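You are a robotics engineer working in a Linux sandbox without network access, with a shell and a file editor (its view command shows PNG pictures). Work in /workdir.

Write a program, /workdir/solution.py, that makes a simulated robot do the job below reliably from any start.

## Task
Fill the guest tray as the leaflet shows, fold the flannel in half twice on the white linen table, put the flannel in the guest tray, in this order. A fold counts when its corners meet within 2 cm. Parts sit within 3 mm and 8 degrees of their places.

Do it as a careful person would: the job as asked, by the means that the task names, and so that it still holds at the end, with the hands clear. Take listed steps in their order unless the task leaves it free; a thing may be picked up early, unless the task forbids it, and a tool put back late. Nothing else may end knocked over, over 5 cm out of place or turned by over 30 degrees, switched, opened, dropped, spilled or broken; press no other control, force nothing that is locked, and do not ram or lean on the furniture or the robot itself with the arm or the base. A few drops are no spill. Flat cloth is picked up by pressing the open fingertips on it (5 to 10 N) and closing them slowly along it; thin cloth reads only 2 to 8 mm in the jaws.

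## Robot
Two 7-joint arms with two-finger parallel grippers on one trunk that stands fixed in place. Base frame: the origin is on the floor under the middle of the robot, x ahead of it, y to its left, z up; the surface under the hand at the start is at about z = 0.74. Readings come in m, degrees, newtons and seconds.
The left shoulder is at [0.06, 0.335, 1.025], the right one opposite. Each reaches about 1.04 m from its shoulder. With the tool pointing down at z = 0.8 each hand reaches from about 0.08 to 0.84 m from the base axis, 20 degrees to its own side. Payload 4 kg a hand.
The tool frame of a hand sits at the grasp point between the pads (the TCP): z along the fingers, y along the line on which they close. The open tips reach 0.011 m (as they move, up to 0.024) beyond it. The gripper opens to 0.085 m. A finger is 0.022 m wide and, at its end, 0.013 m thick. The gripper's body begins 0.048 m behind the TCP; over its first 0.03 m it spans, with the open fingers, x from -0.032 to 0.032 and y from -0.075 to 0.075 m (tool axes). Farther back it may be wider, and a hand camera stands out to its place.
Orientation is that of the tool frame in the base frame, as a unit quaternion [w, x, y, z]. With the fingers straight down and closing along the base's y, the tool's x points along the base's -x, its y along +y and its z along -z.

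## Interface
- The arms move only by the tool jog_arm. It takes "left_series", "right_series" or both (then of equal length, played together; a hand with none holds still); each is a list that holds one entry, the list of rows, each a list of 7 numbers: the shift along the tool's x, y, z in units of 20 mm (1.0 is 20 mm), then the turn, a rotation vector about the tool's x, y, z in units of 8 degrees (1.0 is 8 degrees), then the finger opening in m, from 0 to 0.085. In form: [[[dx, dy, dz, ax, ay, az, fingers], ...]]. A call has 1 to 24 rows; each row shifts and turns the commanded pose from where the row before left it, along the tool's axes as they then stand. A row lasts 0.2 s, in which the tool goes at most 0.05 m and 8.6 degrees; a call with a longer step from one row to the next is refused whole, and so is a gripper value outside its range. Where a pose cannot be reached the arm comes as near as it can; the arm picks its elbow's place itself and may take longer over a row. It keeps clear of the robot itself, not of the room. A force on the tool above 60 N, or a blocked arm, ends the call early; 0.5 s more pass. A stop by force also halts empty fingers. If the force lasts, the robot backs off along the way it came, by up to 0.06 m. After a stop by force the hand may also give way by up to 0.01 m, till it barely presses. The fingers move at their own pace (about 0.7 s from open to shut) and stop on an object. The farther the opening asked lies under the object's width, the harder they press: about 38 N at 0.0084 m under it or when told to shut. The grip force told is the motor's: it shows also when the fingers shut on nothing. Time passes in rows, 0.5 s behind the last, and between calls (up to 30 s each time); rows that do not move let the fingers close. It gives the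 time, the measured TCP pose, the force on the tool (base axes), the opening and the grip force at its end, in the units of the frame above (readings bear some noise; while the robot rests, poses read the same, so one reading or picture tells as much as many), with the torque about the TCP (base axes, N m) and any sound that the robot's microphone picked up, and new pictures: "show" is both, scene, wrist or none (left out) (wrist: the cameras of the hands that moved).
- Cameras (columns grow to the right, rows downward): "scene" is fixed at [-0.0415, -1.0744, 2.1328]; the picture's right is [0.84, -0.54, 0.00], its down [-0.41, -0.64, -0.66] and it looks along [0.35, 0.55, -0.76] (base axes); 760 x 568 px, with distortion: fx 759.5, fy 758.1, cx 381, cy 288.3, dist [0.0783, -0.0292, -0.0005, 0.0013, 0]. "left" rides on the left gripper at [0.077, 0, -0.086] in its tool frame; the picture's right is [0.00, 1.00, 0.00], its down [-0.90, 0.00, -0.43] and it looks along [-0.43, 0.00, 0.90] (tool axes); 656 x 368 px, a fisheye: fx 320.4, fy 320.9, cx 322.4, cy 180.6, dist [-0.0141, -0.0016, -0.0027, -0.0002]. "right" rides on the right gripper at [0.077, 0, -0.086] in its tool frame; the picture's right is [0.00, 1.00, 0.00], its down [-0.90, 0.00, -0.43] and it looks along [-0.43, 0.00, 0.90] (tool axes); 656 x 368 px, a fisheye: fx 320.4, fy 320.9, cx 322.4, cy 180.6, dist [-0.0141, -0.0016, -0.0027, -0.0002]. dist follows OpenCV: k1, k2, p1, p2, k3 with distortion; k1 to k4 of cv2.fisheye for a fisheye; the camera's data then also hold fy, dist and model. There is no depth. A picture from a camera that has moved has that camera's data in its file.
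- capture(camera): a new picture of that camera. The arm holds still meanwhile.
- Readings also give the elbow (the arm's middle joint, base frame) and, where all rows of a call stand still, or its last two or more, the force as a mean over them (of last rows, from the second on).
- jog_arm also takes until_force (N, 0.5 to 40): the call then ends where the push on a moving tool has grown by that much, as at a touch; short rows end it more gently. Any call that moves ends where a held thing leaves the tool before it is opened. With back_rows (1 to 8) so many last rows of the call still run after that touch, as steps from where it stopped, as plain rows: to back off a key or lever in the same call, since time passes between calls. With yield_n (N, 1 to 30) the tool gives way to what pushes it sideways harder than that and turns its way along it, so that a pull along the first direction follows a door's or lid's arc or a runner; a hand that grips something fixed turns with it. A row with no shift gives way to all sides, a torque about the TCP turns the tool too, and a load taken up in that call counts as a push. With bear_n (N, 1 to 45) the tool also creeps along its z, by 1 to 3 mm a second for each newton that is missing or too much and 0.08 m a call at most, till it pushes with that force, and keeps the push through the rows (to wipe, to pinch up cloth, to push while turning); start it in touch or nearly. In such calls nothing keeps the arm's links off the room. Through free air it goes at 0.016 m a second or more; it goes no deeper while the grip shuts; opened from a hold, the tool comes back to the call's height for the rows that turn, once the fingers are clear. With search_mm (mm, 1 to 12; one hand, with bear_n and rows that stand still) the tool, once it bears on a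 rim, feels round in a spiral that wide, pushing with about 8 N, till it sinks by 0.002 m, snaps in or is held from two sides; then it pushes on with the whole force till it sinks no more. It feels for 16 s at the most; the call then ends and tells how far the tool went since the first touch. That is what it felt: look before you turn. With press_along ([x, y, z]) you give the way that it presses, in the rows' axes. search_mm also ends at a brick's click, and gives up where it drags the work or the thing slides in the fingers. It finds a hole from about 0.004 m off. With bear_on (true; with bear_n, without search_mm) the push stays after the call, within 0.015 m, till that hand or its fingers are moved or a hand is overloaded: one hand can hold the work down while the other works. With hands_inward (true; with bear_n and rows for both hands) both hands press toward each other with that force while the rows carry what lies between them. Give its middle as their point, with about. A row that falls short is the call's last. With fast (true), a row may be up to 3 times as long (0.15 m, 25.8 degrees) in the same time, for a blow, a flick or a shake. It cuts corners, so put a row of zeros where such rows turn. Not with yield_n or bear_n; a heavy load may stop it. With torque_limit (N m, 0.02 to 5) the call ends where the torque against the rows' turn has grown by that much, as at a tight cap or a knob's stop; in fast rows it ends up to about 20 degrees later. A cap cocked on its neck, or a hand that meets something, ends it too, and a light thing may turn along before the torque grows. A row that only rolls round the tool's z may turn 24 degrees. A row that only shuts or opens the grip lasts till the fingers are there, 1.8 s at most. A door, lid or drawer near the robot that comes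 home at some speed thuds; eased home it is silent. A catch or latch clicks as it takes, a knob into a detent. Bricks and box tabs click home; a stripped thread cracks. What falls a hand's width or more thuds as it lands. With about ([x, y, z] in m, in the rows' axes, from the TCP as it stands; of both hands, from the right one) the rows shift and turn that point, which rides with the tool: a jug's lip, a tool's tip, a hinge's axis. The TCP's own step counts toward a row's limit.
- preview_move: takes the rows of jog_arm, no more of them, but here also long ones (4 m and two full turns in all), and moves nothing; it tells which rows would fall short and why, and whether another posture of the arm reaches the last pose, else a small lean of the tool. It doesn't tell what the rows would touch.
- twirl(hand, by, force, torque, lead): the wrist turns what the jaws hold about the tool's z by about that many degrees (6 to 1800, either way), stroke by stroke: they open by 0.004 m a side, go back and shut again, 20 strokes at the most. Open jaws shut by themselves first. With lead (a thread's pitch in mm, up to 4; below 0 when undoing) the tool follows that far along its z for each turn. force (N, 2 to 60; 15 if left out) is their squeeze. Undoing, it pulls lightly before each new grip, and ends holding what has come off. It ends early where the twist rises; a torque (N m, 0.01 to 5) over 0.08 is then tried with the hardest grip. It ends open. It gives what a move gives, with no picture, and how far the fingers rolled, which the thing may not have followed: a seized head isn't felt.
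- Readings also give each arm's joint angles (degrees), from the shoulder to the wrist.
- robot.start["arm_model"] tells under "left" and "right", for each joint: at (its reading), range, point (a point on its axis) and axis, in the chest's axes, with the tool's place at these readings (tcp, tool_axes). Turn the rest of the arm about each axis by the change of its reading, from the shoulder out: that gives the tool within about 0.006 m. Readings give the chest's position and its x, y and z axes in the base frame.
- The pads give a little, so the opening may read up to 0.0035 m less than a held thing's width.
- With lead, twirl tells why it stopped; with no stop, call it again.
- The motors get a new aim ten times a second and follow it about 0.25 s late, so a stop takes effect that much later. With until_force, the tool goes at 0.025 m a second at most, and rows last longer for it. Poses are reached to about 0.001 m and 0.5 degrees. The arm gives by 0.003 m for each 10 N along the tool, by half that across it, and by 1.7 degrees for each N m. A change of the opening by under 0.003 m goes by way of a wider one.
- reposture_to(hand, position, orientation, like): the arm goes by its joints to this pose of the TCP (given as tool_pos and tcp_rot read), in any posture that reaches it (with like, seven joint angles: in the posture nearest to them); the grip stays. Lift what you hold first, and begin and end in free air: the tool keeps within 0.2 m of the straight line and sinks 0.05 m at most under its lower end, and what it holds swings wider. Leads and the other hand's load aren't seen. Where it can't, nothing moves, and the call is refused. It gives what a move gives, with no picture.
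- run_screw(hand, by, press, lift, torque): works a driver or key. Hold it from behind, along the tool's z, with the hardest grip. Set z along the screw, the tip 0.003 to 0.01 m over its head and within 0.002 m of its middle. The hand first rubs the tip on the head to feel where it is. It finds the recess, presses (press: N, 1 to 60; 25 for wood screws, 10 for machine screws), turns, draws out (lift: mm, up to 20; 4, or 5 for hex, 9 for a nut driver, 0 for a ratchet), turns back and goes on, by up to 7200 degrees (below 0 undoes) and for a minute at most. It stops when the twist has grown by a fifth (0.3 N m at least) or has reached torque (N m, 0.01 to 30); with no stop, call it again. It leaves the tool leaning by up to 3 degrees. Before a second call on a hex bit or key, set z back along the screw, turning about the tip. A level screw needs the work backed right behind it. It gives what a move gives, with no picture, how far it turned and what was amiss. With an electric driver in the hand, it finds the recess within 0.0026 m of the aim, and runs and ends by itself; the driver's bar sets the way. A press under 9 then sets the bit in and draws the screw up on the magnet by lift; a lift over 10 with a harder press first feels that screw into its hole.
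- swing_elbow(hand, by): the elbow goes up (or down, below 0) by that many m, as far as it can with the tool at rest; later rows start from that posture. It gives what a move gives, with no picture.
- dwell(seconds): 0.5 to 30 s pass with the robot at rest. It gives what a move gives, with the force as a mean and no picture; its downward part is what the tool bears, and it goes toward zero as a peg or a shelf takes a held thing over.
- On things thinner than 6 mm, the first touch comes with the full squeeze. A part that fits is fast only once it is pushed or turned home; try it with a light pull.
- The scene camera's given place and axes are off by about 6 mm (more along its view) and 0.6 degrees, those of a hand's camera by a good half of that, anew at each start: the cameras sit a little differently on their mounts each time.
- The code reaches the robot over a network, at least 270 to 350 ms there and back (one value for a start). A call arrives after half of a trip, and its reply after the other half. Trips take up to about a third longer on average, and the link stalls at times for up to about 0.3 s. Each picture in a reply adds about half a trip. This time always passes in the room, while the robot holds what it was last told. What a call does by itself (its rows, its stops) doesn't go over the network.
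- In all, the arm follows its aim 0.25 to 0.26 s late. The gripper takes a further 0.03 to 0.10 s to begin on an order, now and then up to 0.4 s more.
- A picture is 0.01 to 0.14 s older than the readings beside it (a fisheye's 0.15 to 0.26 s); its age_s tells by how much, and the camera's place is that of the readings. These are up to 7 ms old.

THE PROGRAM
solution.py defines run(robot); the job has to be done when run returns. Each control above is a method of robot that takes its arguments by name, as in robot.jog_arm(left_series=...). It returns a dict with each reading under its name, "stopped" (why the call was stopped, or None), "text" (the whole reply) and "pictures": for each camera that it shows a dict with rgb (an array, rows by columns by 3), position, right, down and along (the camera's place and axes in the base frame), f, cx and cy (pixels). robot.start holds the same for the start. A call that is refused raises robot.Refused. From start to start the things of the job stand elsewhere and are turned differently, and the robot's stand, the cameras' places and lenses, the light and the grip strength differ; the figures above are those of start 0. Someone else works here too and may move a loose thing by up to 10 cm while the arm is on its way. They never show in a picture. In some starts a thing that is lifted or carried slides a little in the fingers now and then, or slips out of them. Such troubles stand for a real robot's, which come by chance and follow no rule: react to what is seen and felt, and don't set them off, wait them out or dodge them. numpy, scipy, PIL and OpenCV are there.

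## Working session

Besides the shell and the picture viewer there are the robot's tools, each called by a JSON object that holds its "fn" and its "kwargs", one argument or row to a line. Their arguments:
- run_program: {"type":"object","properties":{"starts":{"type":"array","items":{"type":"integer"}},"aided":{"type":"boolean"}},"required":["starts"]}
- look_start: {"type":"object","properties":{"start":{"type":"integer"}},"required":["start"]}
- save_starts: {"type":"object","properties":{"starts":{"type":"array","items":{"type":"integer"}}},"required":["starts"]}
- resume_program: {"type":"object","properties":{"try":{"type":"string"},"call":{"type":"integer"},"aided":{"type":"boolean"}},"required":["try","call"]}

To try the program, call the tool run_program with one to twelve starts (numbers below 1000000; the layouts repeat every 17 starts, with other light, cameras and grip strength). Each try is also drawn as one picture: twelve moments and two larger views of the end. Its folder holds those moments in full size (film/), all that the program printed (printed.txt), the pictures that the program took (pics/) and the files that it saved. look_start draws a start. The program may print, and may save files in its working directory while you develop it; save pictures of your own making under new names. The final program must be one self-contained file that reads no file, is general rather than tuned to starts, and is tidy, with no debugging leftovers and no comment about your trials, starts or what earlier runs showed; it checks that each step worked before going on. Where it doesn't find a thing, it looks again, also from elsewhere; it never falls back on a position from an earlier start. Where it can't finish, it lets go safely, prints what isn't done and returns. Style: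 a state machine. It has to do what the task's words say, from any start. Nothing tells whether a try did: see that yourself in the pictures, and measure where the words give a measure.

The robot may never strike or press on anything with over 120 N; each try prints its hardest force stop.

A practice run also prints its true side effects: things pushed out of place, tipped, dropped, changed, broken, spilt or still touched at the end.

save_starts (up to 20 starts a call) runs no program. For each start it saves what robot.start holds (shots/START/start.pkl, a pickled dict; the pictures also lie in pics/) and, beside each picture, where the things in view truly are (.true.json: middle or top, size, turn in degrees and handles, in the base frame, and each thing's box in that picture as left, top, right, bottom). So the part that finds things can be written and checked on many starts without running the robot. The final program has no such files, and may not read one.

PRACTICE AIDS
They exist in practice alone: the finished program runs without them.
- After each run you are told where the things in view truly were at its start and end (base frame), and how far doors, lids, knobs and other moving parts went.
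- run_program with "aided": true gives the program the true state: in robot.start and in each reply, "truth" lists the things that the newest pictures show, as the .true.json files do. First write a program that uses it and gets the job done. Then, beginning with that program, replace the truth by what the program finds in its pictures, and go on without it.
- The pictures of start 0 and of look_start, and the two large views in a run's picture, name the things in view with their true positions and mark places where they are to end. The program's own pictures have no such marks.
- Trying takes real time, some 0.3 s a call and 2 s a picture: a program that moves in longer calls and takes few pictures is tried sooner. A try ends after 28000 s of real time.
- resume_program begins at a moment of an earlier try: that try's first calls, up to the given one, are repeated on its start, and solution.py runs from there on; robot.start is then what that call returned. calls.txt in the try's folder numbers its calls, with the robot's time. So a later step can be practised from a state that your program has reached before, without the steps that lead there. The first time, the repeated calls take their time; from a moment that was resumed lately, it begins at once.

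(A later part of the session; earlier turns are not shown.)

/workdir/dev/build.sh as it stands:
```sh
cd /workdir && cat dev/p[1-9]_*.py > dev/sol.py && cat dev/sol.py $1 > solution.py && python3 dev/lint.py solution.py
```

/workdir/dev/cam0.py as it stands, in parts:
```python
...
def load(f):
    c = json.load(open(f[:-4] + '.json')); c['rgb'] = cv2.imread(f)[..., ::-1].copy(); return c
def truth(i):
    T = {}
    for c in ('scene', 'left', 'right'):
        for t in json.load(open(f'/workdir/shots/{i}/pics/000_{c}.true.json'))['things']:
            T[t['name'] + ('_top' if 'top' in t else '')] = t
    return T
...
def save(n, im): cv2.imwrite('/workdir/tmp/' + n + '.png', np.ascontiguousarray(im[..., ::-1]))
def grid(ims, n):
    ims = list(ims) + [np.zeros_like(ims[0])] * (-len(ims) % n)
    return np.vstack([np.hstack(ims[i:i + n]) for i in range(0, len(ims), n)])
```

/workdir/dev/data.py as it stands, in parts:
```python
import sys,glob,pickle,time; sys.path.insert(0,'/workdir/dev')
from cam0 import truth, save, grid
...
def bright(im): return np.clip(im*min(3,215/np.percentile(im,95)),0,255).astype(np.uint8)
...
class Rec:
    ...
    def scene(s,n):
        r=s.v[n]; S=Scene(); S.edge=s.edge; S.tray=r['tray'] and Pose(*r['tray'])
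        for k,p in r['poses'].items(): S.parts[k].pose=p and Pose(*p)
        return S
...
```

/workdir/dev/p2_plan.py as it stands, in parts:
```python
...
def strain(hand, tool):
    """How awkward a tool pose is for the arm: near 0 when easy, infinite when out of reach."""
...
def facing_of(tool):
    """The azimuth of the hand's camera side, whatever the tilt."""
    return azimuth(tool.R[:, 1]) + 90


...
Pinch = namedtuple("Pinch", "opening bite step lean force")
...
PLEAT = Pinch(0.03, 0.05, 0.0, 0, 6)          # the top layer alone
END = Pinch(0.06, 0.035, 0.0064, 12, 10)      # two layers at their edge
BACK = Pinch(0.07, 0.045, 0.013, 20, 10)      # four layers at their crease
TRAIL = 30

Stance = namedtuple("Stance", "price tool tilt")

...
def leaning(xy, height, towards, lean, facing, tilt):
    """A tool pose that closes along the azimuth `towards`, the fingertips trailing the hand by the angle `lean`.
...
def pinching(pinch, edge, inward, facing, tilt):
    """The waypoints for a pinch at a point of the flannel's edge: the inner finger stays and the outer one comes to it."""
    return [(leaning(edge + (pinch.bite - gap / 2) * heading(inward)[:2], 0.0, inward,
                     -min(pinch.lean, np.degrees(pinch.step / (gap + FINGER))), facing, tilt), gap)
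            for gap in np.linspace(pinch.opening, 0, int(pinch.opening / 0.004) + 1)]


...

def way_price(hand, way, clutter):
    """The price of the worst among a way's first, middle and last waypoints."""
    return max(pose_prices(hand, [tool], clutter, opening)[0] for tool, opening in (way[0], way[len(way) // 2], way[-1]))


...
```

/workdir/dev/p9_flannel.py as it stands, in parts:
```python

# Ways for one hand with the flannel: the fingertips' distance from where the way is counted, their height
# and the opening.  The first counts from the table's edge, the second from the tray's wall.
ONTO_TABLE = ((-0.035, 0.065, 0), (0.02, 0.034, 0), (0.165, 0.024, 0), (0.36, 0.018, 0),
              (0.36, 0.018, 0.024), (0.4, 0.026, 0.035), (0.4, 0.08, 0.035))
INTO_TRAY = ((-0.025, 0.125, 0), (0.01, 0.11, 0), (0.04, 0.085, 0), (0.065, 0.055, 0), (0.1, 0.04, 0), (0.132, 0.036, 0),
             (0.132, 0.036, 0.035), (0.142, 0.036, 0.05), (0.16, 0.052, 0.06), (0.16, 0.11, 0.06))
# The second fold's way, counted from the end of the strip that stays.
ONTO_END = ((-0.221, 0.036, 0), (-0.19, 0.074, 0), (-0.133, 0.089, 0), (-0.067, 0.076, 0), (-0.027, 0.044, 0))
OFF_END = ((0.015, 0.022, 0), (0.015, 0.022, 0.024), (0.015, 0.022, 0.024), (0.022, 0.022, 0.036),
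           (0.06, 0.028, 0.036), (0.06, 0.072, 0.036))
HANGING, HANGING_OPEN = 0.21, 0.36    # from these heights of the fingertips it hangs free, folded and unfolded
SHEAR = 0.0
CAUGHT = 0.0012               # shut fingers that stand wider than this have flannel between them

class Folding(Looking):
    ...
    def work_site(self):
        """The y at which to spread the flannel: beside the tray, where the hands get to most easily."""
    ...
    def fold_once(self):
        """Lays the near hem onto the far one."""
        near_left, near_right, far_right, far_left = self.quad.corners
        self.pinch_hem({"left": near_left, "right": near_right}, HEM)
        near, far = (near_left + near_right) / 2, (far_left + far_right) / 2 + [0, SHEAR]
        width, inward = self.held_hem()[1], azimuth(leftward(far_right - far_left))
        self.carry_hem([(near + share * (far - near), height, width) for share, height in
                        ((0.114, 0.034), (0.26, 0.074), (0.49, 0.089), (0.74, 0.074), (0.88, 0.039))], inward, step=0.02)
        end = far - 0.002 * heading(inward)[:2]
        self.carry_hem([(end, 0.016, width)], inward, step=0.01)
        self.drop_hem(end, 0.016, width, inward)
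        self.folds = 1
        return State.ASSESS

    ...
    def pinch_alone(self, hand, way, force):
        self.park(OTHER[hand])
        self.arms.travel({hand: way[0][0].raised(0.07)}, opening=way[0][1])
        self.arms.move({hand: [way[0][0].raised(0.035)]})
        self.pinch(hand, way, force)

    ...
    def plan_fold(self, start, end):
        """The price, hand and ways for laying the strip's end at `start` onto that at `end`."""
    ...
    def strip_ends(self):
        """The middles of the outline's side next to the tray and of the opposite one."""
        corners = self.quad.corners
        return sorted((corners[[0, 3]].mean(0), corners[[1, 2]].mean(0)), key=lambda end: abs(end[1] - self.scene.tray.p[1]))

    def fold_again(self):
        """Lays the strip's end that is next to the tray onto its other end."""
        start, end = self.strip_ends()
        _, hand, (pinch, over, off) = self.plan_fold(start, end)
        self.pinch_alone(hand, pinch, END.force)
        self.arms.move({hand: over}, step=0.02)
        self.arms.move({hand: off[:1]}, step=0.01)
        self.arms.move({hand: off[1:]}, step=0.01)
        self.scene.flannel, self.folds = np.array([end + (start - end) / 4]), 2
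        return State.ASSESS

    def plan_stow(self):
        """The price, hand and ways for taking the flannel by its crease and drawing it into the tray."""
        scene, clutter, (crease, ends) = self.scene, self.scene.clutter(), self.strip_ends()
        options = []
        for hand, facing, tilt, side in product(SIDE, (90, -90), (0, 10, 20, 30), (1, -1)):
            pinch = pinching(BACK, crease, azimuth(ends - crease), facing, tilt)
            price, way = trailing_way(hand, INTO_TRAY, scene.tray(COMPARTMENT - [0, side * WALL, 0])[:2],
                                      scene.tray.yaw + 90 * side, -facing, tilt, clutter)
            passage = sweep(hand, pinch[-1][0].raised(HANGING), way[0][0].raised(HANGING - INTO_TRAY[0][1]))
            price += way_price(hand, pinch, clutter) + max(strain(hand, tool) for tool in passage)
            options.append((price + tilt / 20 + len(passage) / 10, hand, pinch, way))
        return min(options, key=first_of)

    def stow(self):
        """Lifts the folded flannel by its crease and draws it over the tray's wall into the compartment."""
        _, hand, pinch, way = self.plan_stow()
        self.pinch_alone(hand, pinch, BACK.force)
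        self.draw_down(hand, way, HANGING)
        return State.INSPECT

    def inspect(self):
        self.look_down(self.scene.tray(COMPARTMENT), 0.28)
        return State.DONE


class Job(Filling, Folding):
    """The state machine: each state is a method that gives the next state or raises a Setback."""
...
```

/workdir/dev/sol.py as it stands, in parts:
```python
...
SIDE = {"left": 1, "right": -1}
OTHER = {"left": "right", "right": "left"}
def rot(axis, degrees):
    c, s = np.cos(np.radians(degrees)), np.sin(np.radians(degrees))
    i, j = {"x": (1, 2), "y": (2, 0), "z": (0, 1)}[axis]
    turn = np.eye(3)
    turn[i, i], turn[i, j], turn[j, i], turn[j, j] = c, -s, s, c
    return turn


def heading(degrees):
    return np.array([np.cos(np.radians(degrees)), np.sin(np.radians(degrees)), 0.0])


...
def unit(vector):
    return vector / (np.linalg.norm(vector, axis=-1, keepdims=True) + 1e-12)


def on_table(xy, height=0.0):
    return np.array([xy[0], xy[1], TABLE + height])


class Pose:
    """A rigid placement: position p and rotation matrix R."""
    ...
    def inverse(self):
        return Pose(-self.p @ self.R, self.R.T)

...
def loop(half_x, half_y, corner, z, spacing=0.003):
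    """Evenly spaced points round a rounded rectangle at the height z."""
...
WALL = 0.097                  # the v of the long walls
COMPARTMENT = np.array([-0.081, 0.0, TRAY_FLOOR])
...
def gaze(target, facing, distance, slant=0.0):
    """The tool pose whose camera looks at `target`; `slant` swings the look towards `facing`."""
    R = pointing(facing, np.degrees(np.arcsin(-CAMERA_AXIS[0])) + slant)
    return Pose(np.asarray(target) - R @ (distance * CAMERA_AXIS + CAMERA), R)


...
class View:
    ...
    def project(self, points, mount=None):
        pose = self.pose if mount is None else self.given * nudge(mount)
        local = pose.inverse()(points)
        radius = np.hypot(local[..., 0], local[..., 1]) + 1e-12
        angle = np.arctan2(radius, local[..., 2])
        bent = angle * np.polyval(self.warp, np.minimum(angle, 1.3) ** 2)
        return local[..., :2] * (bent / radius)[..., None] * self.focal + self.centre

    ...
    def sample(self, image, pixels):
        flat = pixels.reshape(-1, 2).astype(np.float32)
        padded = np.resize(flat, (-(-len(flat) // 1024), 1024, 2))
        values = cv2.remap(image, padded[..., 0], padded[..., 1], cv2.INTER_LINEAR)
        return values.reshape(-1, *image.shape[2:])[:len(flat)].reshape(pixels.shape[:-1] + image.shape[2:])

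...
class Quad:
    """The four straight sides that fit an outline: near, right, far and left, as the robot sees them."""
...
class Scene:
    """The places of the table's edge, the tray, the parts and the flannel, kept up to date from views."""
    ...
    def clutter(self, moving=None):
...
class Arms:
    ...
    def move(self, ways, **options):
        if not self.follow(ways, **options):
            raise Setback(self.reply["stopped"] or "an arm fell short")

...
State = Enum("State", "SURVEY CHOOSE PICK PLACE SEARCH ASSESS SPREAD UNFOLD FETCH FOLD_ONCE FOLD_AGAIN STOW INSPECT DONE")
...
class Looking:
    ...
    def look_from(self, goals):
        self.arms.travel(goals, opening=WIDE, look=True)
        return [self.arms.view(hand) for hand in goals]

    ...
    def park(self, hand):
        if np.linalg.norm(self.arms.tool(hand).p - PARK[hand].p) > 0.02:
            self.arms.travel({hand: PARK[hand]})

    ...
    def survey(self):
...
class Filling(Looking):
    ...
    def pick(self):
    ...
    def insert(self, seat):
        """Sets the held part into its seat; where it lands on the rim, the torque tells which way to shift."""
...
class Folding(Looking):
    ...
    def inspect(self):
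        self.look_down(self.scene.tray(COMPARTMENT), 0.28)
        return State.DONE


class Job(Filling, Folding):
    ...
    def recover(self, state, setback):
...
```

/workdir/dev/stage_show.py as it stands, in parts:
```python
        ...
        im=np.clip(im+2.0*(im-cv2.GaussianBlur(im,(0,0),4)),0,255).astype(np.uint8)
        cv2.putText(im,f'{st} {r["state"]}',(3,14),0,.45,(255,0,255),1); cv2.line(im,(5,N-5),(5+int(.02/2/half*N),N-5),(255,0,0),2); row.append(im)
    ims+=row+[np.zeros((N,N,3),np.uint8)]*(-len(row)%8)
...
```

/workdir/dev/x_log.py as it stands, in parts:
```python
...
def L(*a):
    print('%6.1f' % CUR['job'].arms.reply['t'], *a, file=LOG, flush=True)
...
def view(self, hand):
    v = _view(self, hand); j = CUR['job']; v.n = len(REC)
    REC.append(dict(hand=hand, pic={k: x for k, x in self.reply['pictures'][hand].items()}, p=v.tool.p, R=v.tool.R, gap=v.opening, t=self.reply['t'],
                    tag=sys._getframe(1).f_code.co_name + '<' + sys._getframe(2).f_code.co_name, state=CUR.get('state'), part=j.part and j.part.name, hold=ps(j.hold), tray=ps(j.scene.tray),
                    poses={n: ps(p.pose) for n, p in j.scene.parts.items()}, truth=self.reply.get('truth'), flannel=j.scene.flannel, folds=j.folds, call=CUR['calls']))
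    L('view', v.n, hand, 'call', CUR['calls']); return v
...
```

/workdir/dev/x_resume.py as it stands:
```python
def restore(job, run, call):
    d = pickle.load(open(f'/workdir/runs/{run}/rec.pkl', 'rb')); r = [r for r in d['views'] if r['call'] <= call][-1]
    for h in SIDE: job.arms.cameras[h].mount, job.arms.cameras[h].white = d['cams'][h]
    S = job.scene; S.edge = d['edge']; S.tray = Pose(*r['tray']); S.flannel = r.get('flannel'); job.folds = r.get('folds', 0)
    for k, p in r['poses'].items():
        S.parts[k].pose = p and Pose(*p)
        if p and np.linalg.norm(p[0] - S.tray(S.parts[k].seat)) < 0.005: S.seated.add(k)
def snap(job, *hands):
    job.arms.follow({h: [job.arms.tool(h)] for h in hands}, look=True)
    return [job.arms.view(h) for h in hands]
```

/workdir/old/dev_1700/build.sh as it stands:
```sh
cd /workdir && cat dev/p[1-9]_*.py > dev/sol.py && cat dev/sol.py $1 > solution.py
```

```bash
cd /workdir; python3 - <<'E'
import re
p='dev/p9_flannel.py'; s=open(p).read()
a=s.index('# Ways for one hand'); b=s.index('CAUGHT =')
s=s[:a]+'''# Ways for one hand with the flannel: the fingertips' distance from where the way is counted, their height
# and the opening.  They count from the table's edge, from the strip's end that stays, and from the tray's wall.
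ONTO_TABLE = ((-0.035, 0.065, 0), (0.02, 0.034, 0), (0.165, 0.024, 0), (0.36, 0.018, 0),
              (0.36, 0.018, 0.024), (0.4, 0.026, 0.035), (0.4, 0.08, 0.035))
ONTO_END = ((-0.209, 0.032, 0), (-0.193, 0.061, 0), (-0.165, 0.08, 0), (-0.138, 0.086, 0),
            (-0.11, 0.082, 0), (-0.08, 0.064, 0), (-0.063, 0.041, 0), (-0.055, 0.022, 0))
OFF_END = ((-0.055, 0.022, 0.024), (-0.055, 0.022, 0.024), (-0.048, 0.022, 0.036), (0.02, 0.028, 0.036), (0.02, 0.072, 0.036))
INTO_TRAY = ((-0.03, 0.05, 0), (0.02, 0.052, 0), (0.06, 0.045, 0), (0.1, 0.039, 0), (0.142, 0.034, 0),
             (0.142, 0.034, 0.035), (0.152, 0.034, 0.05), (0.168, 0.05, 0.06), (0.168, 0.11, 0.06))
HANGING_OPEN = 0.36           # from this height of the fingertips the open flannel hangs free
# The second fold shifts the strip's layers against each other; the first one shifts them half as far the other way.
SHEAR = 0.01
'''+s[b:]
s=s.replace('''near, far = (near_left + near_right) / 2, (far_left + far_right) / 2 + [0, SHEAR]
''','''outward = unit(far_left - far_right) * np.sign(self.quad.centre[1] - self.scene.tray.p[1])
        near, far = (near_left + near_right) / 2, (far_left + far_right) / 2 + SHEAR * outward
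''')
s=s.replace('''        self.arms.move({hand: off[:1]}, step=0.01)
        self.arms.move({hand: off[1:]}, step=0.01)
''','''        self.arms.move({hand: off}, step=0.01)
''')
a=s.index('    def plan_stow'); b=s.index('    def inspect')
s=s[:a]+'''    def plan_stow(self):
        """The price, hand and ways for taking the flannel by its crease and towing it into the tray."""
        scene, clutter, (crease, ends) = self.scene, self.scene.clutter(), self.strip_ends()
        side, towards = np.sign(scene.tray.inverse()(on_table(crease))[1]), azimuth(crease - ends)
        course = towing(crease - BACK.bite * heading(towards)[:2], towards, INTO_TRAY,
                        scene.tray(COMPARTMENT + [0, side * WALL, 0])[:2], scene.tray.yaw - 90 * side)
        options = []
        for hand, facing in product(SIDE, (90, -90)):
            pinches = {tilt: pinching(BACK, crease, towards + 180, -facing, tilt) for tilt in (0, 10, 20, 30)}
            price, first = min((tilt / 10 + way_price(hand, pinch, clutter), tilt) for tilt, pinch in pinches.items())
            for last, lean in product((0, 10, 20, 30, 40), (0, -10, -20)):
                way = [(leaning(xy, height, azimuth, lean * min(1, i / 8), facing, np.interp(i, (2, 12), (first, last))), opening)
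                       for i, (xy, height, azimuth, opening) in enumerate(course)]
                effort = max(strain(hand, tool) for tool, _ in way) + price + last / 20 - lean / 20
                options.append((effort, hand, pinches[first], way))
        return min(((price + way_price(hand, way[-9:], clutter), hand, pinch, way)
                    for price, hand, pinch, way in sorted(options, key=first_of)[:8]), key=first_of)

    def stow(self):
        """Takes the folded flannel by its crease and tows it over the tray's wall into the compartment."""
        _, hand, pinch, way = self.plan_stow()
        self.pinch_alone(hand, pinch, BACK.force)
        self.arms.move({hand: way}, step=0.012)
        return State.INSPECT

'''+s[b:]
open(p,'w').write(s)
p='dev/p2_plan.py'; s=open(p).read()
s=s.replace("END = Pinch(0.06, 0.035, 0.0064, 12, 10)  ","END = Pinch(0.064, 0.055, 0.0064, 10, 10) ")
s=s.replace("TRAIL = 30\n","TRAIL = 30\nTOW = 0.08                    # the folded flannel follows the fingers like a trailer of this length\n")
s=s.replace('''def way_price(''','''def towing(start, towards, way, brink, entry):
    """A course from `start` that bends into a way over `brink`: places, heights, the flannel's headings and openings."""
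    ahead = heading(entry)[:2]
    gate = brink + way[0][0] * ahead
    bend = gate - 0.4 * np.linalg.norm(gate - start) * ahead
    points = [((1 - s) ** 2 * start + 2 * s * (1 - s) * bend + s ** 2 * gate,
               np.interp(s, (0, 0.15, 0.75, 1), (0.018, 0.032, 0.032, way[0][1])), 0) for s in np.linspace(0.03, 0.92, 10)]
    tail, course = start - TOW * heading(towards)[:2], []
    for xy, height, opening in points + [(brink + on * ahead, height, opening) for on, height, opening in way]:
        course.append((xy, height, azimuth(xy - tail), opening))
        tail = xy - TOW * unit(xy - tail)
    return course


def way_price(''')
open(p,'w').write(s)
E
sh dev/build.sh
cat > tmp/t31.py <<'E'
import sys; sys.path.insert(0,'dev')
from data import *
for i in range(17):
    e=truth(i)["white linen table_top"]["top"][0]-.35-.009
    T=pickle.load(open('/workdir/tmp/calib.pkl','rb'))[i]; T=Pose(T[0],T[1])
    j=Job.__new__(Job); S=j.scene=Scene(); S.edge=e; S.tray=T; C=None
    for p in S.parts.values(): p.pose=T*Pose(p.seat,rot('z',90))
    y=j.work_site(); out=[]; sg=np.sign(y)
    end=np.array([e+.25,y-sg*.133]); pf,hf,w=j.plan_fold(end,end+[0,sg*.267])
    for yaw in (-6,6):
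        sq=loop(.0665,.072,.002,0,.0015)@rot('z',yaw).T+[e+.255,y+sg*.075,0]; j.quad=Quad(sq[:,:2])
        t0=time.time(); price,hand,pick,way=j.plan_stow(); t1=time.time()-t0; pick=pick[0][0]
        out.append('%s %.1f pick f%.0f t%.0f way f%s l%.0f'%(hand[0],price,facing_of(pick),np.degrees(np.arcsin(pick.R[2,0])),[int(facing_of(w[0])) for w in way[3::5]],180-way[-1][0].lean))
    print(i,'e %.3f site %.2f (%.1fs)'%(e,y,t1),'fold2 %s %.1f f%.0f'%(hf[0],pf,facing_of(w[0][0][0])),*out,sep=' | ')
E
python3 tmp/t31.py
```

```text
0 | e 0.326 site 0.28 (0.3s) | fold2 l 0.0 f0 | l 0.1 pick f-6 t0 way f[-24, -13, 12, 15] l0 | l 0.1 pick f6 t0 way f[-21, -13, 12, 15] l0
1 | e 0.376 site -0.18 (0.3s) | fold2 r 0.0 f0 | r 0.5 pick f-6 t0 way f[14, 18, 10, 9] l0 | r 0.5 pick f6 t0 way f[18, 18, 10, 9] l0
2 | e 0.326 site -0.30 (0.3s) | fold2 r 0.0 f0 | r 0.5 pick f-6 t0 way f[-12, -11, -6, -5] l10 | r 0.5 pick f6 t0 way f[-8, -11, -6, -5] l10
3 | e 0.326 site -0.32 (0.3s) | fold2 r 0.0 f0 | r 0.1 pick f-6 t0 way f[25, 14, -14, -17] l0 | r 0.1 pick f6 t0 way f[27, 14, -14, -17] l0
4 | e 0.426 site 0.19 (0.2s) | fold2 l 0.0 f0 | l 1.6 pick f-6 t0 way f[-19, -12, 6, 9] l22 | l 1.6 pick f6 t0 way f[-16, -12, 6, 9] l22
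5 | e 0.376 site 0.24 (0.3s) | fold2 l 0.0 f0 | l 1.5 pick f-6 t0 way f[20, 14, -9, -11] l22 | l 1.5 pick f6 t0 way f[23, 14, -9, -11] l22
6 | e 0.376 site -0.34 (0.2s) | fold2 r 0.0 f0 | r 1.3 pick f-6 t0 way f[0, -7, -21, -23] l20 | r 1.3 pick f6 t0 way f[2, -7, -21, -23] l20
7 | e 0.326 site -0.19 (0.3s) | fold2 r 0.0 f0 | r 0.1 pick f-6 t0 way f[19, 20, 5, 3] l0 | r 0.1 pick f6 t0 way f[23, 20, 5, 3] l0
8 | e 0.326 site 0.20 (0.3s) | fold2 l 0.0 f0 | l 0.6 pick f-6 t0 way f[-24, -13, 11, 14] l10 | l 0.6 pick f6 t0 way f[-22, -13, 11, 14] l10
9 | e 0.326 site -0.25 (0.3s) | fold2 r 0.0 f0 | r 0.1 pick f-6 t0 way f[29, 18, -11, -15] l0 | r 0.1 pick f6 t0 way f[31, 18, -12, -15] l0
10 | e 0.376 site 0.25 (0.3s) | fold2 l 0.0 f0 | l 0.0 pick f-6 t0 way f[-25, -22, -3, -1] l0 | l 0.0 pick f6 t0 way f[-22, -21, -3, -1] l0
11 | e 0.376 site 0.19 (0.3s) | fold2 l 0.0 f0 | l 1.8 pick f-6 t0 way f[12, 11, 0, -2] l30 | l 1.8 pick f6 t0 way f[15, 11, 0, -2] l30
12 | e 0.326 site 0.26 (0.2s) | fold2 l 0.0 f0 | l 0.0 pick f-6 t0 way f[-12, -13, -12, -12] l0 | l 0.0 pick f6 t0 way f[-8, -13, -12, -12] l0
13 | e 0.326 site -0.26 (0.3s) | fold2 r 0.0 f0 | r 0.0 pick f-6 t0 way f[8, 11, 7, 6] l0 | r 0.0 pick f6 t0 way f[12, 12, 7, 6] l0
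14 | e 0.326 site 0.25 (0.3s) | fold2 l 0.0 f0 | l 0.0 pick f-6 t0 way f[-18, -16, -3, -1] l0 | l 0.1 pick f6 t0 way f[-14, -15, -3, -1] l0
15 | e 0.426 site -0.20 (0.2s) | fold2 r 0.0 f0 | r 1.0 pick f-6 t0 way f[13, 13, 0, -1] l14 | r 1.0 pick f6 t0 way f[17, 13, 0, -1] l14
16 | e 0.326 site -0.20 (0.3s) | fold2 r 0.0 f0 | r 0.1 pick f-6 t0 way f[31, 24, -3, -7] l0 | r 0.1 pick f6 t0 way f[33, 24, -3, -7] l0
```

```bash
cd /workdir; cat > dev/x_try.py <<'E'
def counter():
    n = int(open('/workdir/tmp/variant.txt').read()); open('/workdir/tmp/variant.txt', 'w').write(str(n + 1)); return n
def until(job, state, stop, most=14):
    for _ in range(most):
        if state in (stop, State.DONE): break
        try: state = getattr(job, state.name.lower())()
        except Setback as e: state = job.recover(state, e)
    return state is stop
def side_peek(job, target, facing, tag, slants=(35, 45, 55)):
    opts = [(strain(h, gaze(target, facing + t, .2, s)) + abs(t) / 50 + abs(s - 55) / 30, h, facing + t, s) for h in SIDE for t in (-60, -30, 0, 30, 60) for s in slants]
    _, h, f, s = min(opts); job.park(OTHER[h]); CUR['state'] = tag
    try: job.look_from({h: gaze(target, f, .2, s)}); REC[-1]['peek'] = target
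    except Setback as e: L(tag, e)
def dev_run(job):
    global SHEAR
    SHEAR = (.007, .010, .013)[counter() % 3]; L('variant', SHEAR); job.survey()
    if not until(job, State.ASSESS, State.STOW, 20): return
    REC[-1]['target'] = on_table(job.quad.centre, .012); REC[-1]['state'] = 's%.0f' % (SHEAR * 1e3)
    crease, ends = job.strip_ends(); side_peek(job, on_table(ends + [.03, 0], .006), azimuth(crease - ends), 'side')
    if not until(job, State.STOW, State.INSPECT, 5): return
    job.inspect(); REC[-1]['target'] = job.scene.tray(COMPARTMENT) + [0, 0, .012]; REC[-1]['state'] = 'tray'
    side = np.sign(job.scene.tray.inverse()(on_table(crease))[1])
    side_peek(job, job.scene.tray(COMPARTMENT + [0, side * .06, .006]) + [.03, 0, 0], job.scene.tray.yaw - 90 * side, 'side', (25, 35))
E
cat > dev/seq_show.py <<'E'
import sys; sys.path.insert(0,'/workdir/dev')
from data import *
# usage: seq_show.py RUN ncols starts... : top views ('target') and side peeks ('peek')
N=260; rows=[]; run=sys.argv[1]; nc=int(sys.argv[2])
for st in sys.argv[3:]:
    R=Rec(run,st); own=[]
    for n,r in enumerate(R.v):
        if 'target' not in r and 'peek' not in r and not r['tag'].startswith('snap'): continue
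        v=R.view(n); im=bright(v.rgb)
        if 'target' in r:
            t=r['target']; a=np.linspace(.11,-.11,N); A,B=np.meshgrid(a,a,indexing='ij')
            im=v.sample(im,v.project(np.dstack([t[0]+A,t[1]+B,np.full_like(A,t[2])])))
        else: im=cv2.resize(im[30:330,172:472],(N,N),interpolation=cv2.INTER_AREA)
        im=im.astype(np.float32); im=np.clip(im+1.8*(im-cv2.GaussianBlur(im,(0,0),3)),0,255).astype(np.uint8)
        cv2.putText(im,f'{st} {r["state"]}',(3,12),0,.42,(255,0,255),1)
        if 'target' in r: cv2.line(im,(5,N-4),(5+int(.02/.22*N),N-4),(255,0,0),2)
        own.append(im)
    rows+=own+[np.zeros((N,N,3),np.uint8)]*(-len(own)%4)
save('a',grid(rows,nc))
E
echo 0 > tmp/variant.txt; sh dev/build.sh "dev/x_log.py dev/x_resume.py dev/x_try.py"
```

```text
(no output)
```

{"fn": "run_program", "kwargs": {
  "starts": [0,4,5,8,10,11,12,14,17,21,22,28],
  "aided": true
}}

```text
start 0: the program ran to its end; ended at 252 s after 72 calls; force stops 0; side effects: none; picture: runs/051_start0/film.png
truly, at the start (base frame, m): guest tray middle [0.603, -0.04, 0.754], turned -71.0 degrees; guest soap dish middle [0.428, -0.256, 0.753], turned -95.0 degrees; guest soap middle [0.385, -0.364, 0.751], turned -47.0 degrees; rinsing tumbler middle [0.707, -0.283, 0.783], turned -47.0 degrees; cotton pad jar middle [0.825, -0.258, 0.763], turned 97.0 degrees; jar lid middle [0.529, -0.511, 0.755], turned -13.0 degrees; small shampoo bottle middle [0.563, -0.401, 0.78], turned -155.0 degrees; small conditioner bottle middle [0.699, -0.464, 0.78], turned 71.0 degrees; small lotion bottle middle [0.456, -0.4, 0.78], turned 4.0 degrees; flannel middle [0.632, 0.219, 0.758]; white linen table top [0.685, 0.05, 0.74], turned 90.0 degrees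; guest tray top [0.527, -0.065, 0.746], turned -71.0 degrees; guest tray leaflet middle [0.929, 0.05, 0.873], turned -90.0 degrees
truly, at the end (base frame, m): guest tray middle [0.603, -0.04, 0.754], turned -71.0 degrees; guest soap dish middle [0.428, -0.256, 0.753], turned -95.0 degrees; guest soap middle [0.385, -0.364, 0.751], turned -47.0 degrees; rinsing tumbler middle [0.707, -0.283, 0.783], turned -47.0 degrees; cotton pad jar middle [0.825, -0.258, 0.763], turned 97.0 degrees; jar lid middle [0.529, -0.511, 0.755], turned -13.0 degrees; small shampoo bottle middle [0.563, -0.401, 0.78], turned -155.0 degrees; small conditioner bottle middle [0.699, -0.464, 0.78], turned 71.0 degrees; small lotion bottle middle [0.456, -0.4, 0.78], turned 4.0 degrees; flannel middle [0.532, -0.06, 0.759]; white linen table top [0.685, 0.05, 0.74], turned 90.0 degrees; guest tray top [0.527, -0.065, 0.746], turned -71.0 degrees; guest tray leaflet middle [0.929, 0.05, 0.873], turned -90.0 degrees

start 4: the program ran to its end; ended at 264 s after 71 calls; force stops 0; side effects: none; picture: runs/051_start4/film.png
truly, at the start (base frame, m): guest tray middle [0.714, -0.116, 0.754], turned -78.0 degrees; guest soap dish middle [0.639, -0.347, 0.753], turned -90.0 degrees; guest soap middle [0.591, -0.477, 0.751], turned 9.0 degrees; rinsing tumbler middle [0.775, -0.464, 0.783], turned 20.0 degrees; cotton pad jar middle [0.554, -0.359, 0.763], turned 18.0 degrees; jar lid middle [0.79, -0.34, 0.755], turned -149.0 degrees; small shampoo bottle middle [0.48, -0.493, 0.78], turned 140.0 degrees; small conditioner bottle middle [0.686, -0.477, 0.78], turned 81.0 degrees; small lotion bottle middle [0.619, -0.568, 0.78], turned 48.0 degrees; flannel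 middle [0.611, 0.119, 0.755]; white linen table top [0.785, -0.05, 0.74], turned 90.0 degrees; guest tray top [0.635, -0.133, 0.746], turned -78.0 degrees
truly, at the end (base frame, m): guest tray middle [0.714, -0.116, 0.754], turned -78.0 degrees; guest soap dish middle [0.639, -0.347, 0.753], turned -90.0 degrees; guest soap middle [0.591, -0.477, 0.751], turned 9.0 degrees; rinsing tumbler middle [0.775, -0.464, 0.783], turned 20.0 degrees; cotton pad jar middle [0.554, -0.359, 0.763], turned 18.0 degrees; jar lid middle [0.79, -0.34, 0.755], turned -149.0 degrees; small shampoo bottle middle [0.48, -0.493, 0.78], turned 140.0 degrees; small conditioner bottle middle [0.686, -0.477, 0.78], turned 81.0 degrees; small lotion bottle middle [0.619, -0.568, 0.78], turned 48.0 degrees; flannel middle [0.636, -0.139, 0.76]; white linen table top [0.785, -0.05, 0.74], turned 90.0 degrees; guest tray top [0.635, -0.133, 0.746], turned -78.0 degrees; guest tray leaflet middle [1.023, -0.041, 0.873], turned -90.0 degrees

start 5: the program ran to its end; ended at 271 s after 70 calls; force stops 0; side effects: none; picture: runs/051_start5/film.png
truly, at the start (base frame, m): guest tray middle [0.614, -0.087, 0.754], turned 75.0 degrees; guest soap dish middle [0.475, -0.342, 0.753], turned -18.0 degrees; guest soap middle [0.604, -0.548, 0.751], turned -155.0 degrees; rinsing tumbler middle [0.92, -0.328, 0.783], turned -111.0 degrees; cotton pad jar middle [0.573, -0.343, 0.763], turned 11.0 degrees; jar lid middle [0.742, -0.427, 0.755], turned -160.0 degrees; small shampoo bottle middle [0.798, -0.353, 0.78], turned -140.0 degrees; small conditioner bottle middle [0.646, -0.363, 0.78], turned 55.0 degrees; small lotion bottle middle [0.583, -0.422, 0.78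], turned 169.0 degrees; flannel middle [0.592, 0.209, 0.755]; white linen table top [0.735, 0.0, 0.74], turned 90.0 degrees; guest tray top [0.692, -0.107, 0.746], turned 75.0 degrees
truly, at the end (base frame, m): guest tray middle [0.614, -0.087, 0.754], turned 75.0 degrees; guest soap dish middle [0.475, -0.342, 0.753], turned -18.0 degrees; guest soap middle [0.604, -0.548, 0.751], turned -155.0 degrees; rinsing tumbler middle [0.92, -0.328, 0.783], turned -111.0 degrees; cotton pad jar middle [0.573, -0.343, 0.763], turned 11.0 degrees; jar lid middle [0.742, -0.427, 0.755], turned -160.0 degrees; small shampoo bottle middle [0.798, -0.353, 0.78], turned -140.0 degrees; small conditioner bottle middle [0.646, -0.363, 0.78], turned 55.0 degrees; small lotion bottle middle [0.583, -0.422, 0.78], turned 169.0 degrees; flannel middle [0.707, -0.107, 0.759]; white linen table top [0.735, 0.0, 0.74], turned 90.0 degrees; guest tray top [0.692, -0.107, 0.746], turned 75.0 degrees; guest tray leaflet middle [0.949, 0.046, 0.873], turned -95.0 degrees

start 8: the program ran to its end; ended at 242 s after 66 calls; force stops 0; side effects: none; picture: runs/051_start8/film.png
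truly, at the start (base frame, m): guest tray middle [0.605, -0.124, 0.754], turned -72.0 degrees; guest soap dish middle [0.546, -0.336, 0.753], turned -160.0 degrees; guest soap middle [0.424, -0.413, 0.751], turned -66.0 degrees; rinsing tumbler middle [0.533, -0.446, 0.783], turned 99.0 degrees; cotton pad jar middle [0.413, -0.558, 0.763], turned 98.0 degrees; jar lid middle [0.834, -0.325, 0.755], turned -29.0 degrees; small shampoo bottle middle [0.353, -0.473, 0.78], turned 103.0 degrees; small conditioner bottle middle [0.667, -0.425, 0.78], turned 94.0 degrees; small lotion bottle middle [0.4, -0.347, 0.78], turned -89.0 degrees; flannel middle [0.503, 0.083, 0.757]; white linen table top [0.685, -0.05, 0.74], turned 90.0 degrees; guest tray top [0.528, -0.149, 0.746], turned -72.0 degrees
truly, at the end (base frame, m): guest tray middle [0.605, -0.124, 0.754], turned -72.0 degrees; guest soap dish middle [0.546, -0.336, 0.753], turned -160.0 degrees; guest soap middle [0.424, -0.413, 0.751], turned -66.0 degrees; rinsing tumbler middle [0.533, -0.446, 0.783], turned 99.0 degrees; cotton pad jar middle [0.413, -0.558, 0.763], turned 98.0 degrees; jar lid middle [0.834, -0.325, 0.755], turned -29.0 degrees; small shampoo bottle middle [0.353, -0.473, 0.78], turned 103.0 degrees; small conditioner bottle middle [0.667, -0.425, 0.78], turned 94.0 degrees; small lotion bottle middle [0.4, -0.347, 0.78], turned -89.0 degrees; flannel middle [0.525, -0.156, 0.759]; white linen table top [0.685, -0.05, 0.74], turned 90.0 degrees; guest tray top [0.528, -0.149, 0.746], turned -72.0 degrees; guest tray leaflet middle [0.928, -0.029, 0.873], turned -90.0 degrees

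start 10: the program ran to its end; ended at 251 s after 67 calls; force stops 0; side effects: none; picture: runs/051_start10/film.png
truly, at the start (base frame, m): guest tray middle [0.61, -0.04, 0.754], turned -89.0 degrees; guest soap dish middle [0.522, -0.211, 0.753], turned 70.0 degrees; guest soap middle [0.509, -0.37, 0.751], turned -166.0 degrees; rinsing tumbler middle [0.867, -0.32, 0.783], turned -167.0 degrees; cotton pad jar middle [0.567, -0.453, 0.763], turned -130.0 degrees; jar lid middle [0.689, -0.235, 0.755], turned -103.0 degrees; small shampoo bottle middle [0.772, -0.32, 0.78], turned 60.0 degrees; small conditioner bottle middle [0.581, -0.354, 0.78], turned 81.0 degrees; small lotion bottle middle [0.764, -0.406, 0.78], turned -88.0 degrees; flannel middle [0.645, 0.327, 0.756]; white linen table top [0.735, 0.1, 0.74], turned 90.0 degrees; guest tray top [0.529, -0.042, 0.746], turned -89.0 degrees
truly, at the end (base frame, m): guest tray middle [0.61, -0.04, 0.754], turned -89.0 degrees; guest soap dish middle [0.522, -0.211, 0.753], turned 70.0 degrees; guest soap middle [0.509, -0.37, 0.751], turned -166.0 degrees; rinsing tumbler middle [0.867, -0.32, 0.783], turned -167.0 degrees; cotton pad jar middle [0.567, -0.453, 0.763], turned -130.0 degrees; jar lid middle [0.689, -0.235, 0.755], turned -103.0 degrees; small shampoo bottle middle [0.772, -0.32, 0.78], turned 60.0 degrees; small conditioner bottle middle [0.581, -0.354, 0.78], turned 81.0 degrees; small lotion bottle middle [0.764, -0.406, 0.78], turned -88.0 degrees; flannel middle [0.532, -0.041, 0.758]; white linen table top [0.735, 0.1, 0.74], turned 90.0 degrees; guest tray top [0.529, -0.042, 0.746], turned -89.0 degrees; guest tray leaflet middle [0.942, 0.031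, 0.873], turned -99.0 degrees

start 11: the program ran to its end; ended at 251 s after 69 calls; force stops 0; side effects: none; picture: runs/051_start11/film.png
truly, at the start (base frame, m): guest tray middle [0.601, -0.127, 0.754], turned 86.0 degrees; guest soap dish middle [0.485, -0.381, 0.753], turned -88.0 degrees; guest soap middle [0.536, -0.505, 0.751], turned -166.0 degrees; rinsing tumbler middle [0.736, -0.518, 0.783], turned -176.0 degrees; cotton pad jar middle [0.683, -0.379, 0.763], turned -163.0 degrees; jar lid middle [0.631, -0.511, 0.755], turned 3.0 degrees; small shampoo bottle middle [0.426, -0.59, 0.78], turned 120.0 degrees; small conditioner bottle middle [0.564, -0.391, 0.78], turned -174.0 degrees; small lotion bottle middle [0.471, -0.463, 0.78], turned 19.0 degrees; flannel middle [0.568, 0.195, 0.756]; white linen table top [0.735, -0.05, 0.74], turned 90.0 degrees; guest tray top [0.682, -0.133, 0.746], turned 86.0 degrees
truly, at the end (base frame, m): guest tray middle [0.6, -0.132, 0.754], turned 85.0 degrees; guest soap dish middle [0.485, -0.381, 0.753], turned -88.0 degrees; guest soap middle [0.536, -0.505, 0.751], turned -166.0 degrees; rinsing tumbler middle [0.736, -0.518, 0.783], turned -176.0 degrees; cotton pad jar middle [0.683, -0.379, 0.763], turned -163.0 degrees; jar lid middle [0.631, -0.511, 0.755], turned 3.0 degrees; small shampoo bottle middle [0.426, -0.59, 0.78], turned 120.0 degrees; small conditioner bottle middle [0.564, -0.391, 0.78], turned -174.0 degrees; small lotion bottle middle [0.471, -0.463, 0.78], turned 19.0 degrees; flannel middle [0.699, -0.136, 0.76]; white linen table top [0.735, -0.05, 0.74], turned 90.0 degrees; guest tray top [0.681, -0.139, 0.746], turned 85.0 degrees; guest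 tray leaflet middle [0.911, -0.112, 0.873], turned -91.0 degrees

start 12: the program ran to its end; ended at 253 s after 67 calls; force stops 0; side effects: none; picture: runs/051_start12/film.png
truly, at the start (base frame, m): guest tray middle [0.568, -0.06, 0.754], turned -103.0 degrees; guest soap dish middle [0.398, -0.266, 0.753], turned -120.0 degrees; guest soap middle [0.602, -0.375, 0.751], turned -165.0 degrees; rinsing tumbler middle [0.758, -0.337, 0.783], turned 121.0 degrees; cotton pad jar middle [0.669, -0.453, 0.763], turned 61.0 degrees; jar lid middle [0.521, -0.305, 0.755], turned 18.0 degrees; small shampoo bottle middle [0.382, -0.377, 0.78], turned 162.0 degrees; small conditioner bottle middle [0.594, -0.232, 0.78], turned -31.0 degrees; small lotion bottle middle [0.631, -0.302, 0.78], turned -94.0 degrees; flannel middle [0.569, 0.277, 0.757]; white linen table top [0.685, 0.05, 0.74], turned 90.0 degrees; guest tray top [0.489, -0.043, 0.746], turned -103.0 degrees; guest tray leaflet middle [0.908, -0.036, 0.873], turned -88.0 degrees
truly, at the end (base frame, m): guest tray middle [0.568, -0.06, 0.754], turned -103.0 degrees; guest soap dish middle [0.398, -0.266, 0.753], turned -120.0 degrees; guest soap middle [0.602, -0.375, 0.751], turned -165.0 degrees; rinsing tumbler middle [0.758, -0.337, 0.783], turned 121.0 degrees; cotton pad jar middle [0.669, -0.453, 0.763], turned 61.0 degrees; jar lid middle [0.521, -0.305, 0.755], turned 18.0 degrees; small shampoo bottle middle [0.382, -0.377, 0.78], turned 162.0 degrees; small conditioner bottle middle [0.594, -0.232, 0.78], turned -31.0 degrees; small lotion bottle middle [0.631, -0.302, 0.78], turned -94.0 degrees; flannel middle [0.49, -0.049, 0.759]; white linen table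 top [0.685, 0.05, 0.74], turned 90.0 degrees; guest tray top [0.489, -0.043, 0.746], turned -103.0 degrees; guest tray leaflet middle [0.908, -0.036, 0.873], turned -88.0 degrees

start 14: the program ran to its end; ended at 246 s after 67 calls; force stops 0; side effects: none; picture: runs/051_start14/film.png
truly, at the start (base frame, m): guest tray middle [0.588, -0.033, 0.754], turned -90.0 degrees; guest soap dish middle [0.39, -0.198, 0.753], turned -8.0 degrees; guest soap middle [0.428, -0.448, 0.751], turned -154.0 degrees; rinsing tumbler middle [0.63, -0.338, 0.783], turned -85.0 degrees; cotton pad jar middle [0.748, -0.402, 0.763], turned 24.0 degrees; jar lid middle [0.48, -0.204, 0.755], turned -6.0 degrees; small shampoo bottle middle [0.627, -0.259, 0.78], turned 81.0 degrees; small conditioner bottle middle [0.528, -0.364, 0.78], turned 97.0 degrees; small lotion bottle middle [0.412, -0.337, 0.78], turned -82.0 degrees; flannel middle [0.63, 0.277, 0.755]; white linen table top [0.685, 0.05, 0.74], turned 90.0 degrees; guest tray top [0.507, -0.034, 0.746], turned -90.0 degrees
truly, at the end (base frame, m): guest tray middle [0.588, -0.033, 0.754], turned -90.0 degrees; guest soap dish middle [0.39, -0.198, 0.753], turned -8.0 degrees; guest soap middle [0.428, -0.448, 0.751], turned -154.0 degrees; rinsing tumbler middle [0.63, -0.338, 0.783], turned -85.0 degrees; cotton pad jar middle [0.748, -0.402, 0.763], turned 24.0 degrees; jar lid middle [0.48, -0.204, 0.755], turned -6.0 degrees; small shampoo bottle middle [0.627, -0.259, 0.78], turned 81.0 degrees; small conditioner bottle middle [0.528, -0.364, 0.78], turned 97.0 degrees; small lotion bottle middle [0.412, -0.337, 0.78], turned -82.0 degrees; flannel middle [0.51, -0.037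, 0.758]; white linen table top [0.685, 0.05, 0.74], turned 90.0 degrees; guest tray top [0.507, -0.034, 0.746], turned -90.0 degrees; guest tray leaflet middle [0.911, 0.155, 0.873], turned -91.0 degrees

start 17: the program ran to its end; ended at 294 s after 79 calls; force stops 0; side effects: none; picture: runs/051_start17/film.png
truly, at the start (base frame, m): guest tray middle [0.603, -0.04, 0.754], turned -71.0 degrees; guest soap dish middle [0.428, -0.256, 0.753], turned -95.0 degrees; guest soap middle [0.385, -0.364, 0.751], turned -47.0 degrees; rinsing tumbler middle [0.707, -0.283, 0.783], turned -47.0 degrees; cotton pad jar middle [0.825, -0.258, 0.763], turned 97.0 degrees; jar lid middle [0.529, -0.511, 0.755], turned -13.0 degrees; small shampoo bottle middle [0.563, -0.401, 0.78], turned -155.0 degrees; small conditioner bottle middle [0.699, -0.464, 0.78], turned 71.0 degrees; small lotion bottle middle [0.456, -0.4, 0.78], turned 4.0 degrees; flannel middle [0.632, 0.219, 0.758]; white linen table top [0.685, 0.05, 0.74], turned 90.0 degrees; guest tray top [0.527, -0.065, 0.746], turned -71.0 degrees
truly, at the end (base frame, m): guest tray middle [0.604, -0.04, 0.754], turned -71.0 degrees; guest soap dish middle [0.428, -0.256, 0.753], turned -95.0 degrees; guest soap middle [0.385, -0.364, 0.751], turned -47.0 degrees; rinsing tumbler middle [0.707, -0.283, 0.783], turned -47.0 degrees; cotton pad jar middle [0.825, -0.258, 0.763], turned 97.0 degrees; jar lid middle [0.529, -0.511, 0.755], turned -13.0 degrees; small shampoo bottle middle [0.563, -0.401, 0.78], turned -155.0 degrees; small conditioner bottle middle [0.699, -0.464, 0.78], turned 71.0 degrees; small lotion bottle middle [0.456, -0.4, 0.78], turned 4.0 degrees;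 flannel middle [0.529, -0.072, 0.759]; white linen table top [0.685, 0.05, 0.74], turned 90.0 degrees; guest tray top [0.527, -0.065, 0.746], turned -71.0 degrees; guest tray leaflet middle [0.929, 0.05, 0.873], turned -90.0 degrees

start 21: the program ran to its end; ended at 266 s after 71 calls; force stops 0; side effects: none; picture: runs/051_start21/film.png
truly, at the start (base frame, m): guest tray middle [0.714, -0.116, 0.754], turned -78.0 degrees; guest soap dish middle [0.639, -0.347, 0.753], turned -90.0 degrees; guest soap middle [0.591, -0.477, 0.751], turned 9.0 degrees; rinsing tumbler middle [0.775, -0.464, 0.783], turned 20.0 degrees; cotton pad jar middle [0.554, -0.359, 0.763], turned 18.0 degrees; jar lid middle [0.79, -0.34, 0.755], turned -149.0 degrees; small shampoo bottle middle [0.48, -0.493, 0.78], turned 140.0 degrees; small conditioner bottle middle [0.686, -0.477, 0.78], turned 81.0 degrees; small lotion bottle middle [0.619, -0.568, 0.78], turned 48.0 degrees; flannel middle [0.611, 0.119, 0.755]; white linen table top [0.785, -0.05, 0.74], turned 90.0 degrees; guest tray top [0.635, -0.133, 0.746], turned -78.0 degrees
truly, at the end (base frame, m): guest tray middle [0.714, -0.116, 0.754], turned -78.0 degrees; guest soap dish middle [0.639, -0.347, 0.753], turned -90.0 degrees; guest soap middle [0.591, -0.477, 0.751], turned 9.0 degrees; rinsing tumbler middle [0.775, -0.464, 0.783], turned 20.0 degrees; cotton pad jar middle [0.554, -0.359, 0.763], turned 18.0 degrees; jar lid middle [0.79, -0.34, 0.755], turned -149.0 degrees; small shampoo bottle middle [0.48, -0.493, 0.78], turned 140.0 degrees; small conditioner bottle middle [0.686, -0.477, 0.78], turned 81.0 degrees; small lotion bottle middle [0.619, -0.568, 0.78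], turned 48.0 degrees; flannel middle [0.634, -0.136, 0.759]; white linen table top [0.785, -0.05, 0.74], turned 90.0 degrees; guest tray top [0.635, -0.133, 0.746], turned -78.0 degrees; guest tray leaflet middle [1.023, -0.041, 0.873], turned -90.0 degrees

start 22: the program ran to its end; ended at 240 s after 66 calls; force stops 2, the hardest at 70 N; side effects: none; picture: runs/051_start22/film.png
truly, at the start (base frame, m): guest tray middle [0.614, -0.087, 0.754], turned 75.0 degrees; guest soap dish middle [0.475, -0.342, 0.753], turned -18.0 degrees; guest soap middle [0.604, -0.548, 0.751], turned -155.0 degrees; rinsing tumbler middle [0.92, -0.328, 0.783], turned -111.0 degrees; cotton pad jar middle [0.573, -0.343, 0.763], turned 11.0 degrees; jar lid middle [0.742, -0.427, 0.755], turned -160.0 degrees; small shampoo bottle middle [0.798, -0.353, 0.78], turned -140.0 degrees; small conditioner bottle middle [0.646, -0.363, 0.78], turned 55.0 degrees; small lotion bottle middle [0.583, -0.422, 0.78], turned 169.0 degrees; flannel middle [0.592, 0.209, 0.755]; white linen table top [0.735, 0.0, 0.74], turned 90.0 degrees; guest tray top [0.692, -0.107, 0.746], turned 75.0 degrees
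truly, at the end (base frame, m): guest tray middle [0.555, -0.189, 0.754], turned 54.0 degrees; guest soap dish middle [0.475, -0.342, 0.753], turned -18.0 degrees; guest soap middle [0.604, -0.548, 0.751], turned -155.0 degrees; rinsing tumbler middle [0.92, -0.328, 0.783], turned -111.0 degrees; cotton pad jar middle [0.567, -0.351, 0.763], turned 13.0 degrees; jar lid middle [0.742, -0.427, 0.755], turned -160.0 degrees; small shampoo bottle middle [0.798, -0.353, 0.78], turned -140.0 degrees; small conditioner bottle middle [0.63, -0.384, 0.78], turned 64.0 degrees; small lotion bottle middle [0.583, -0.422, 0.78], turned 169.0 degrees; flannel middle [0.7, -0.118, 0.762]; white linen table top [0.735, 0.0, 0.74], turned 90.0 degrees; guest tray top [0.621, -0.237, 0.746], turned 54.0 degrees; guest tray leaflet middle [0.949, 0.046, 0.873], turned -95.0 degrees

start 28: the program ran to its end; ended at 304 s after 81 calls; force stops 0; side effects: none; picture: runs/051_start28/film.png
truly, at the start (base frame, m): guest tray middle [0.601, -0.127, 0.754], turned 86.0 degrees; guest soap dish middle [0.485, -0.381, 0.753], turned -88.0 degrees; guest soap middle [0.536, -0.505, 0.751], turned -166.0 degrees; rinsing tumbler middle [0.736, -0.518, 0.783], turned -176.0 degrees; cotton pad jar middle [0.683, -0.379, 0.763], turned -163.0 degrees; jar lid middle [0.631, -0.511, 0.755], turned 3.0 degrees; small shampoo bottle middle [0.426, -0.59, 0.78], turned 120.0 degrees; small conditioner bottle middle [0.564, -0.391, 0.78], turned -174.0 degrees; small lotion bottle middle [0.471, -0.463, 0.78], turned 19.0 degrees; flannel middle [0.568, 0.195, 0.756]; white linen table top [0.735, -0.05, 0.74], turned 90.0 degrees; guest tray top [0.682, -0.133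, 0.746], turned 86.0 degrees
truly, at the end (base frame, m): guest tray middle [0.565, -0.252, 0.754], turned 64.0 degrees; guest soap dish middle [0.484, -0.381, 0.753], turned -88.0 degrees; guest soap middle [0.536, -0.505, 0.751], turned -166.0 degrees; rinsing tumbler middle [0.736, -0.518, 0.783], turned -176.0 degrees; cotton pad jar middle [0.655, -0.433, 0.763], turned -169.0 degrees; jar lid middle [0.631, -0.511, 0.755], turned 3.0 degrees; small shampoo bottle middle [0.426, -0.59, 0.78], turned 120.0 degrees; small conditioner bottle middle [0.564, -0.391, 0.78], turned -174.0 degrees; small lotion bottle middle [0.471, -0.463, 0.78], turned 19.0 degrees; flannel middle [0.705, -0.147, 0.756]; white linen table top [0.735, -0.05, 0.74], turned 90.0 degrees; guest tray top [0.638, -0.287, 0.746], turned 64.0 degrees; guest tray leaflet middle [0.911, -0.112, 0.873], turned -91.0 degrees
```

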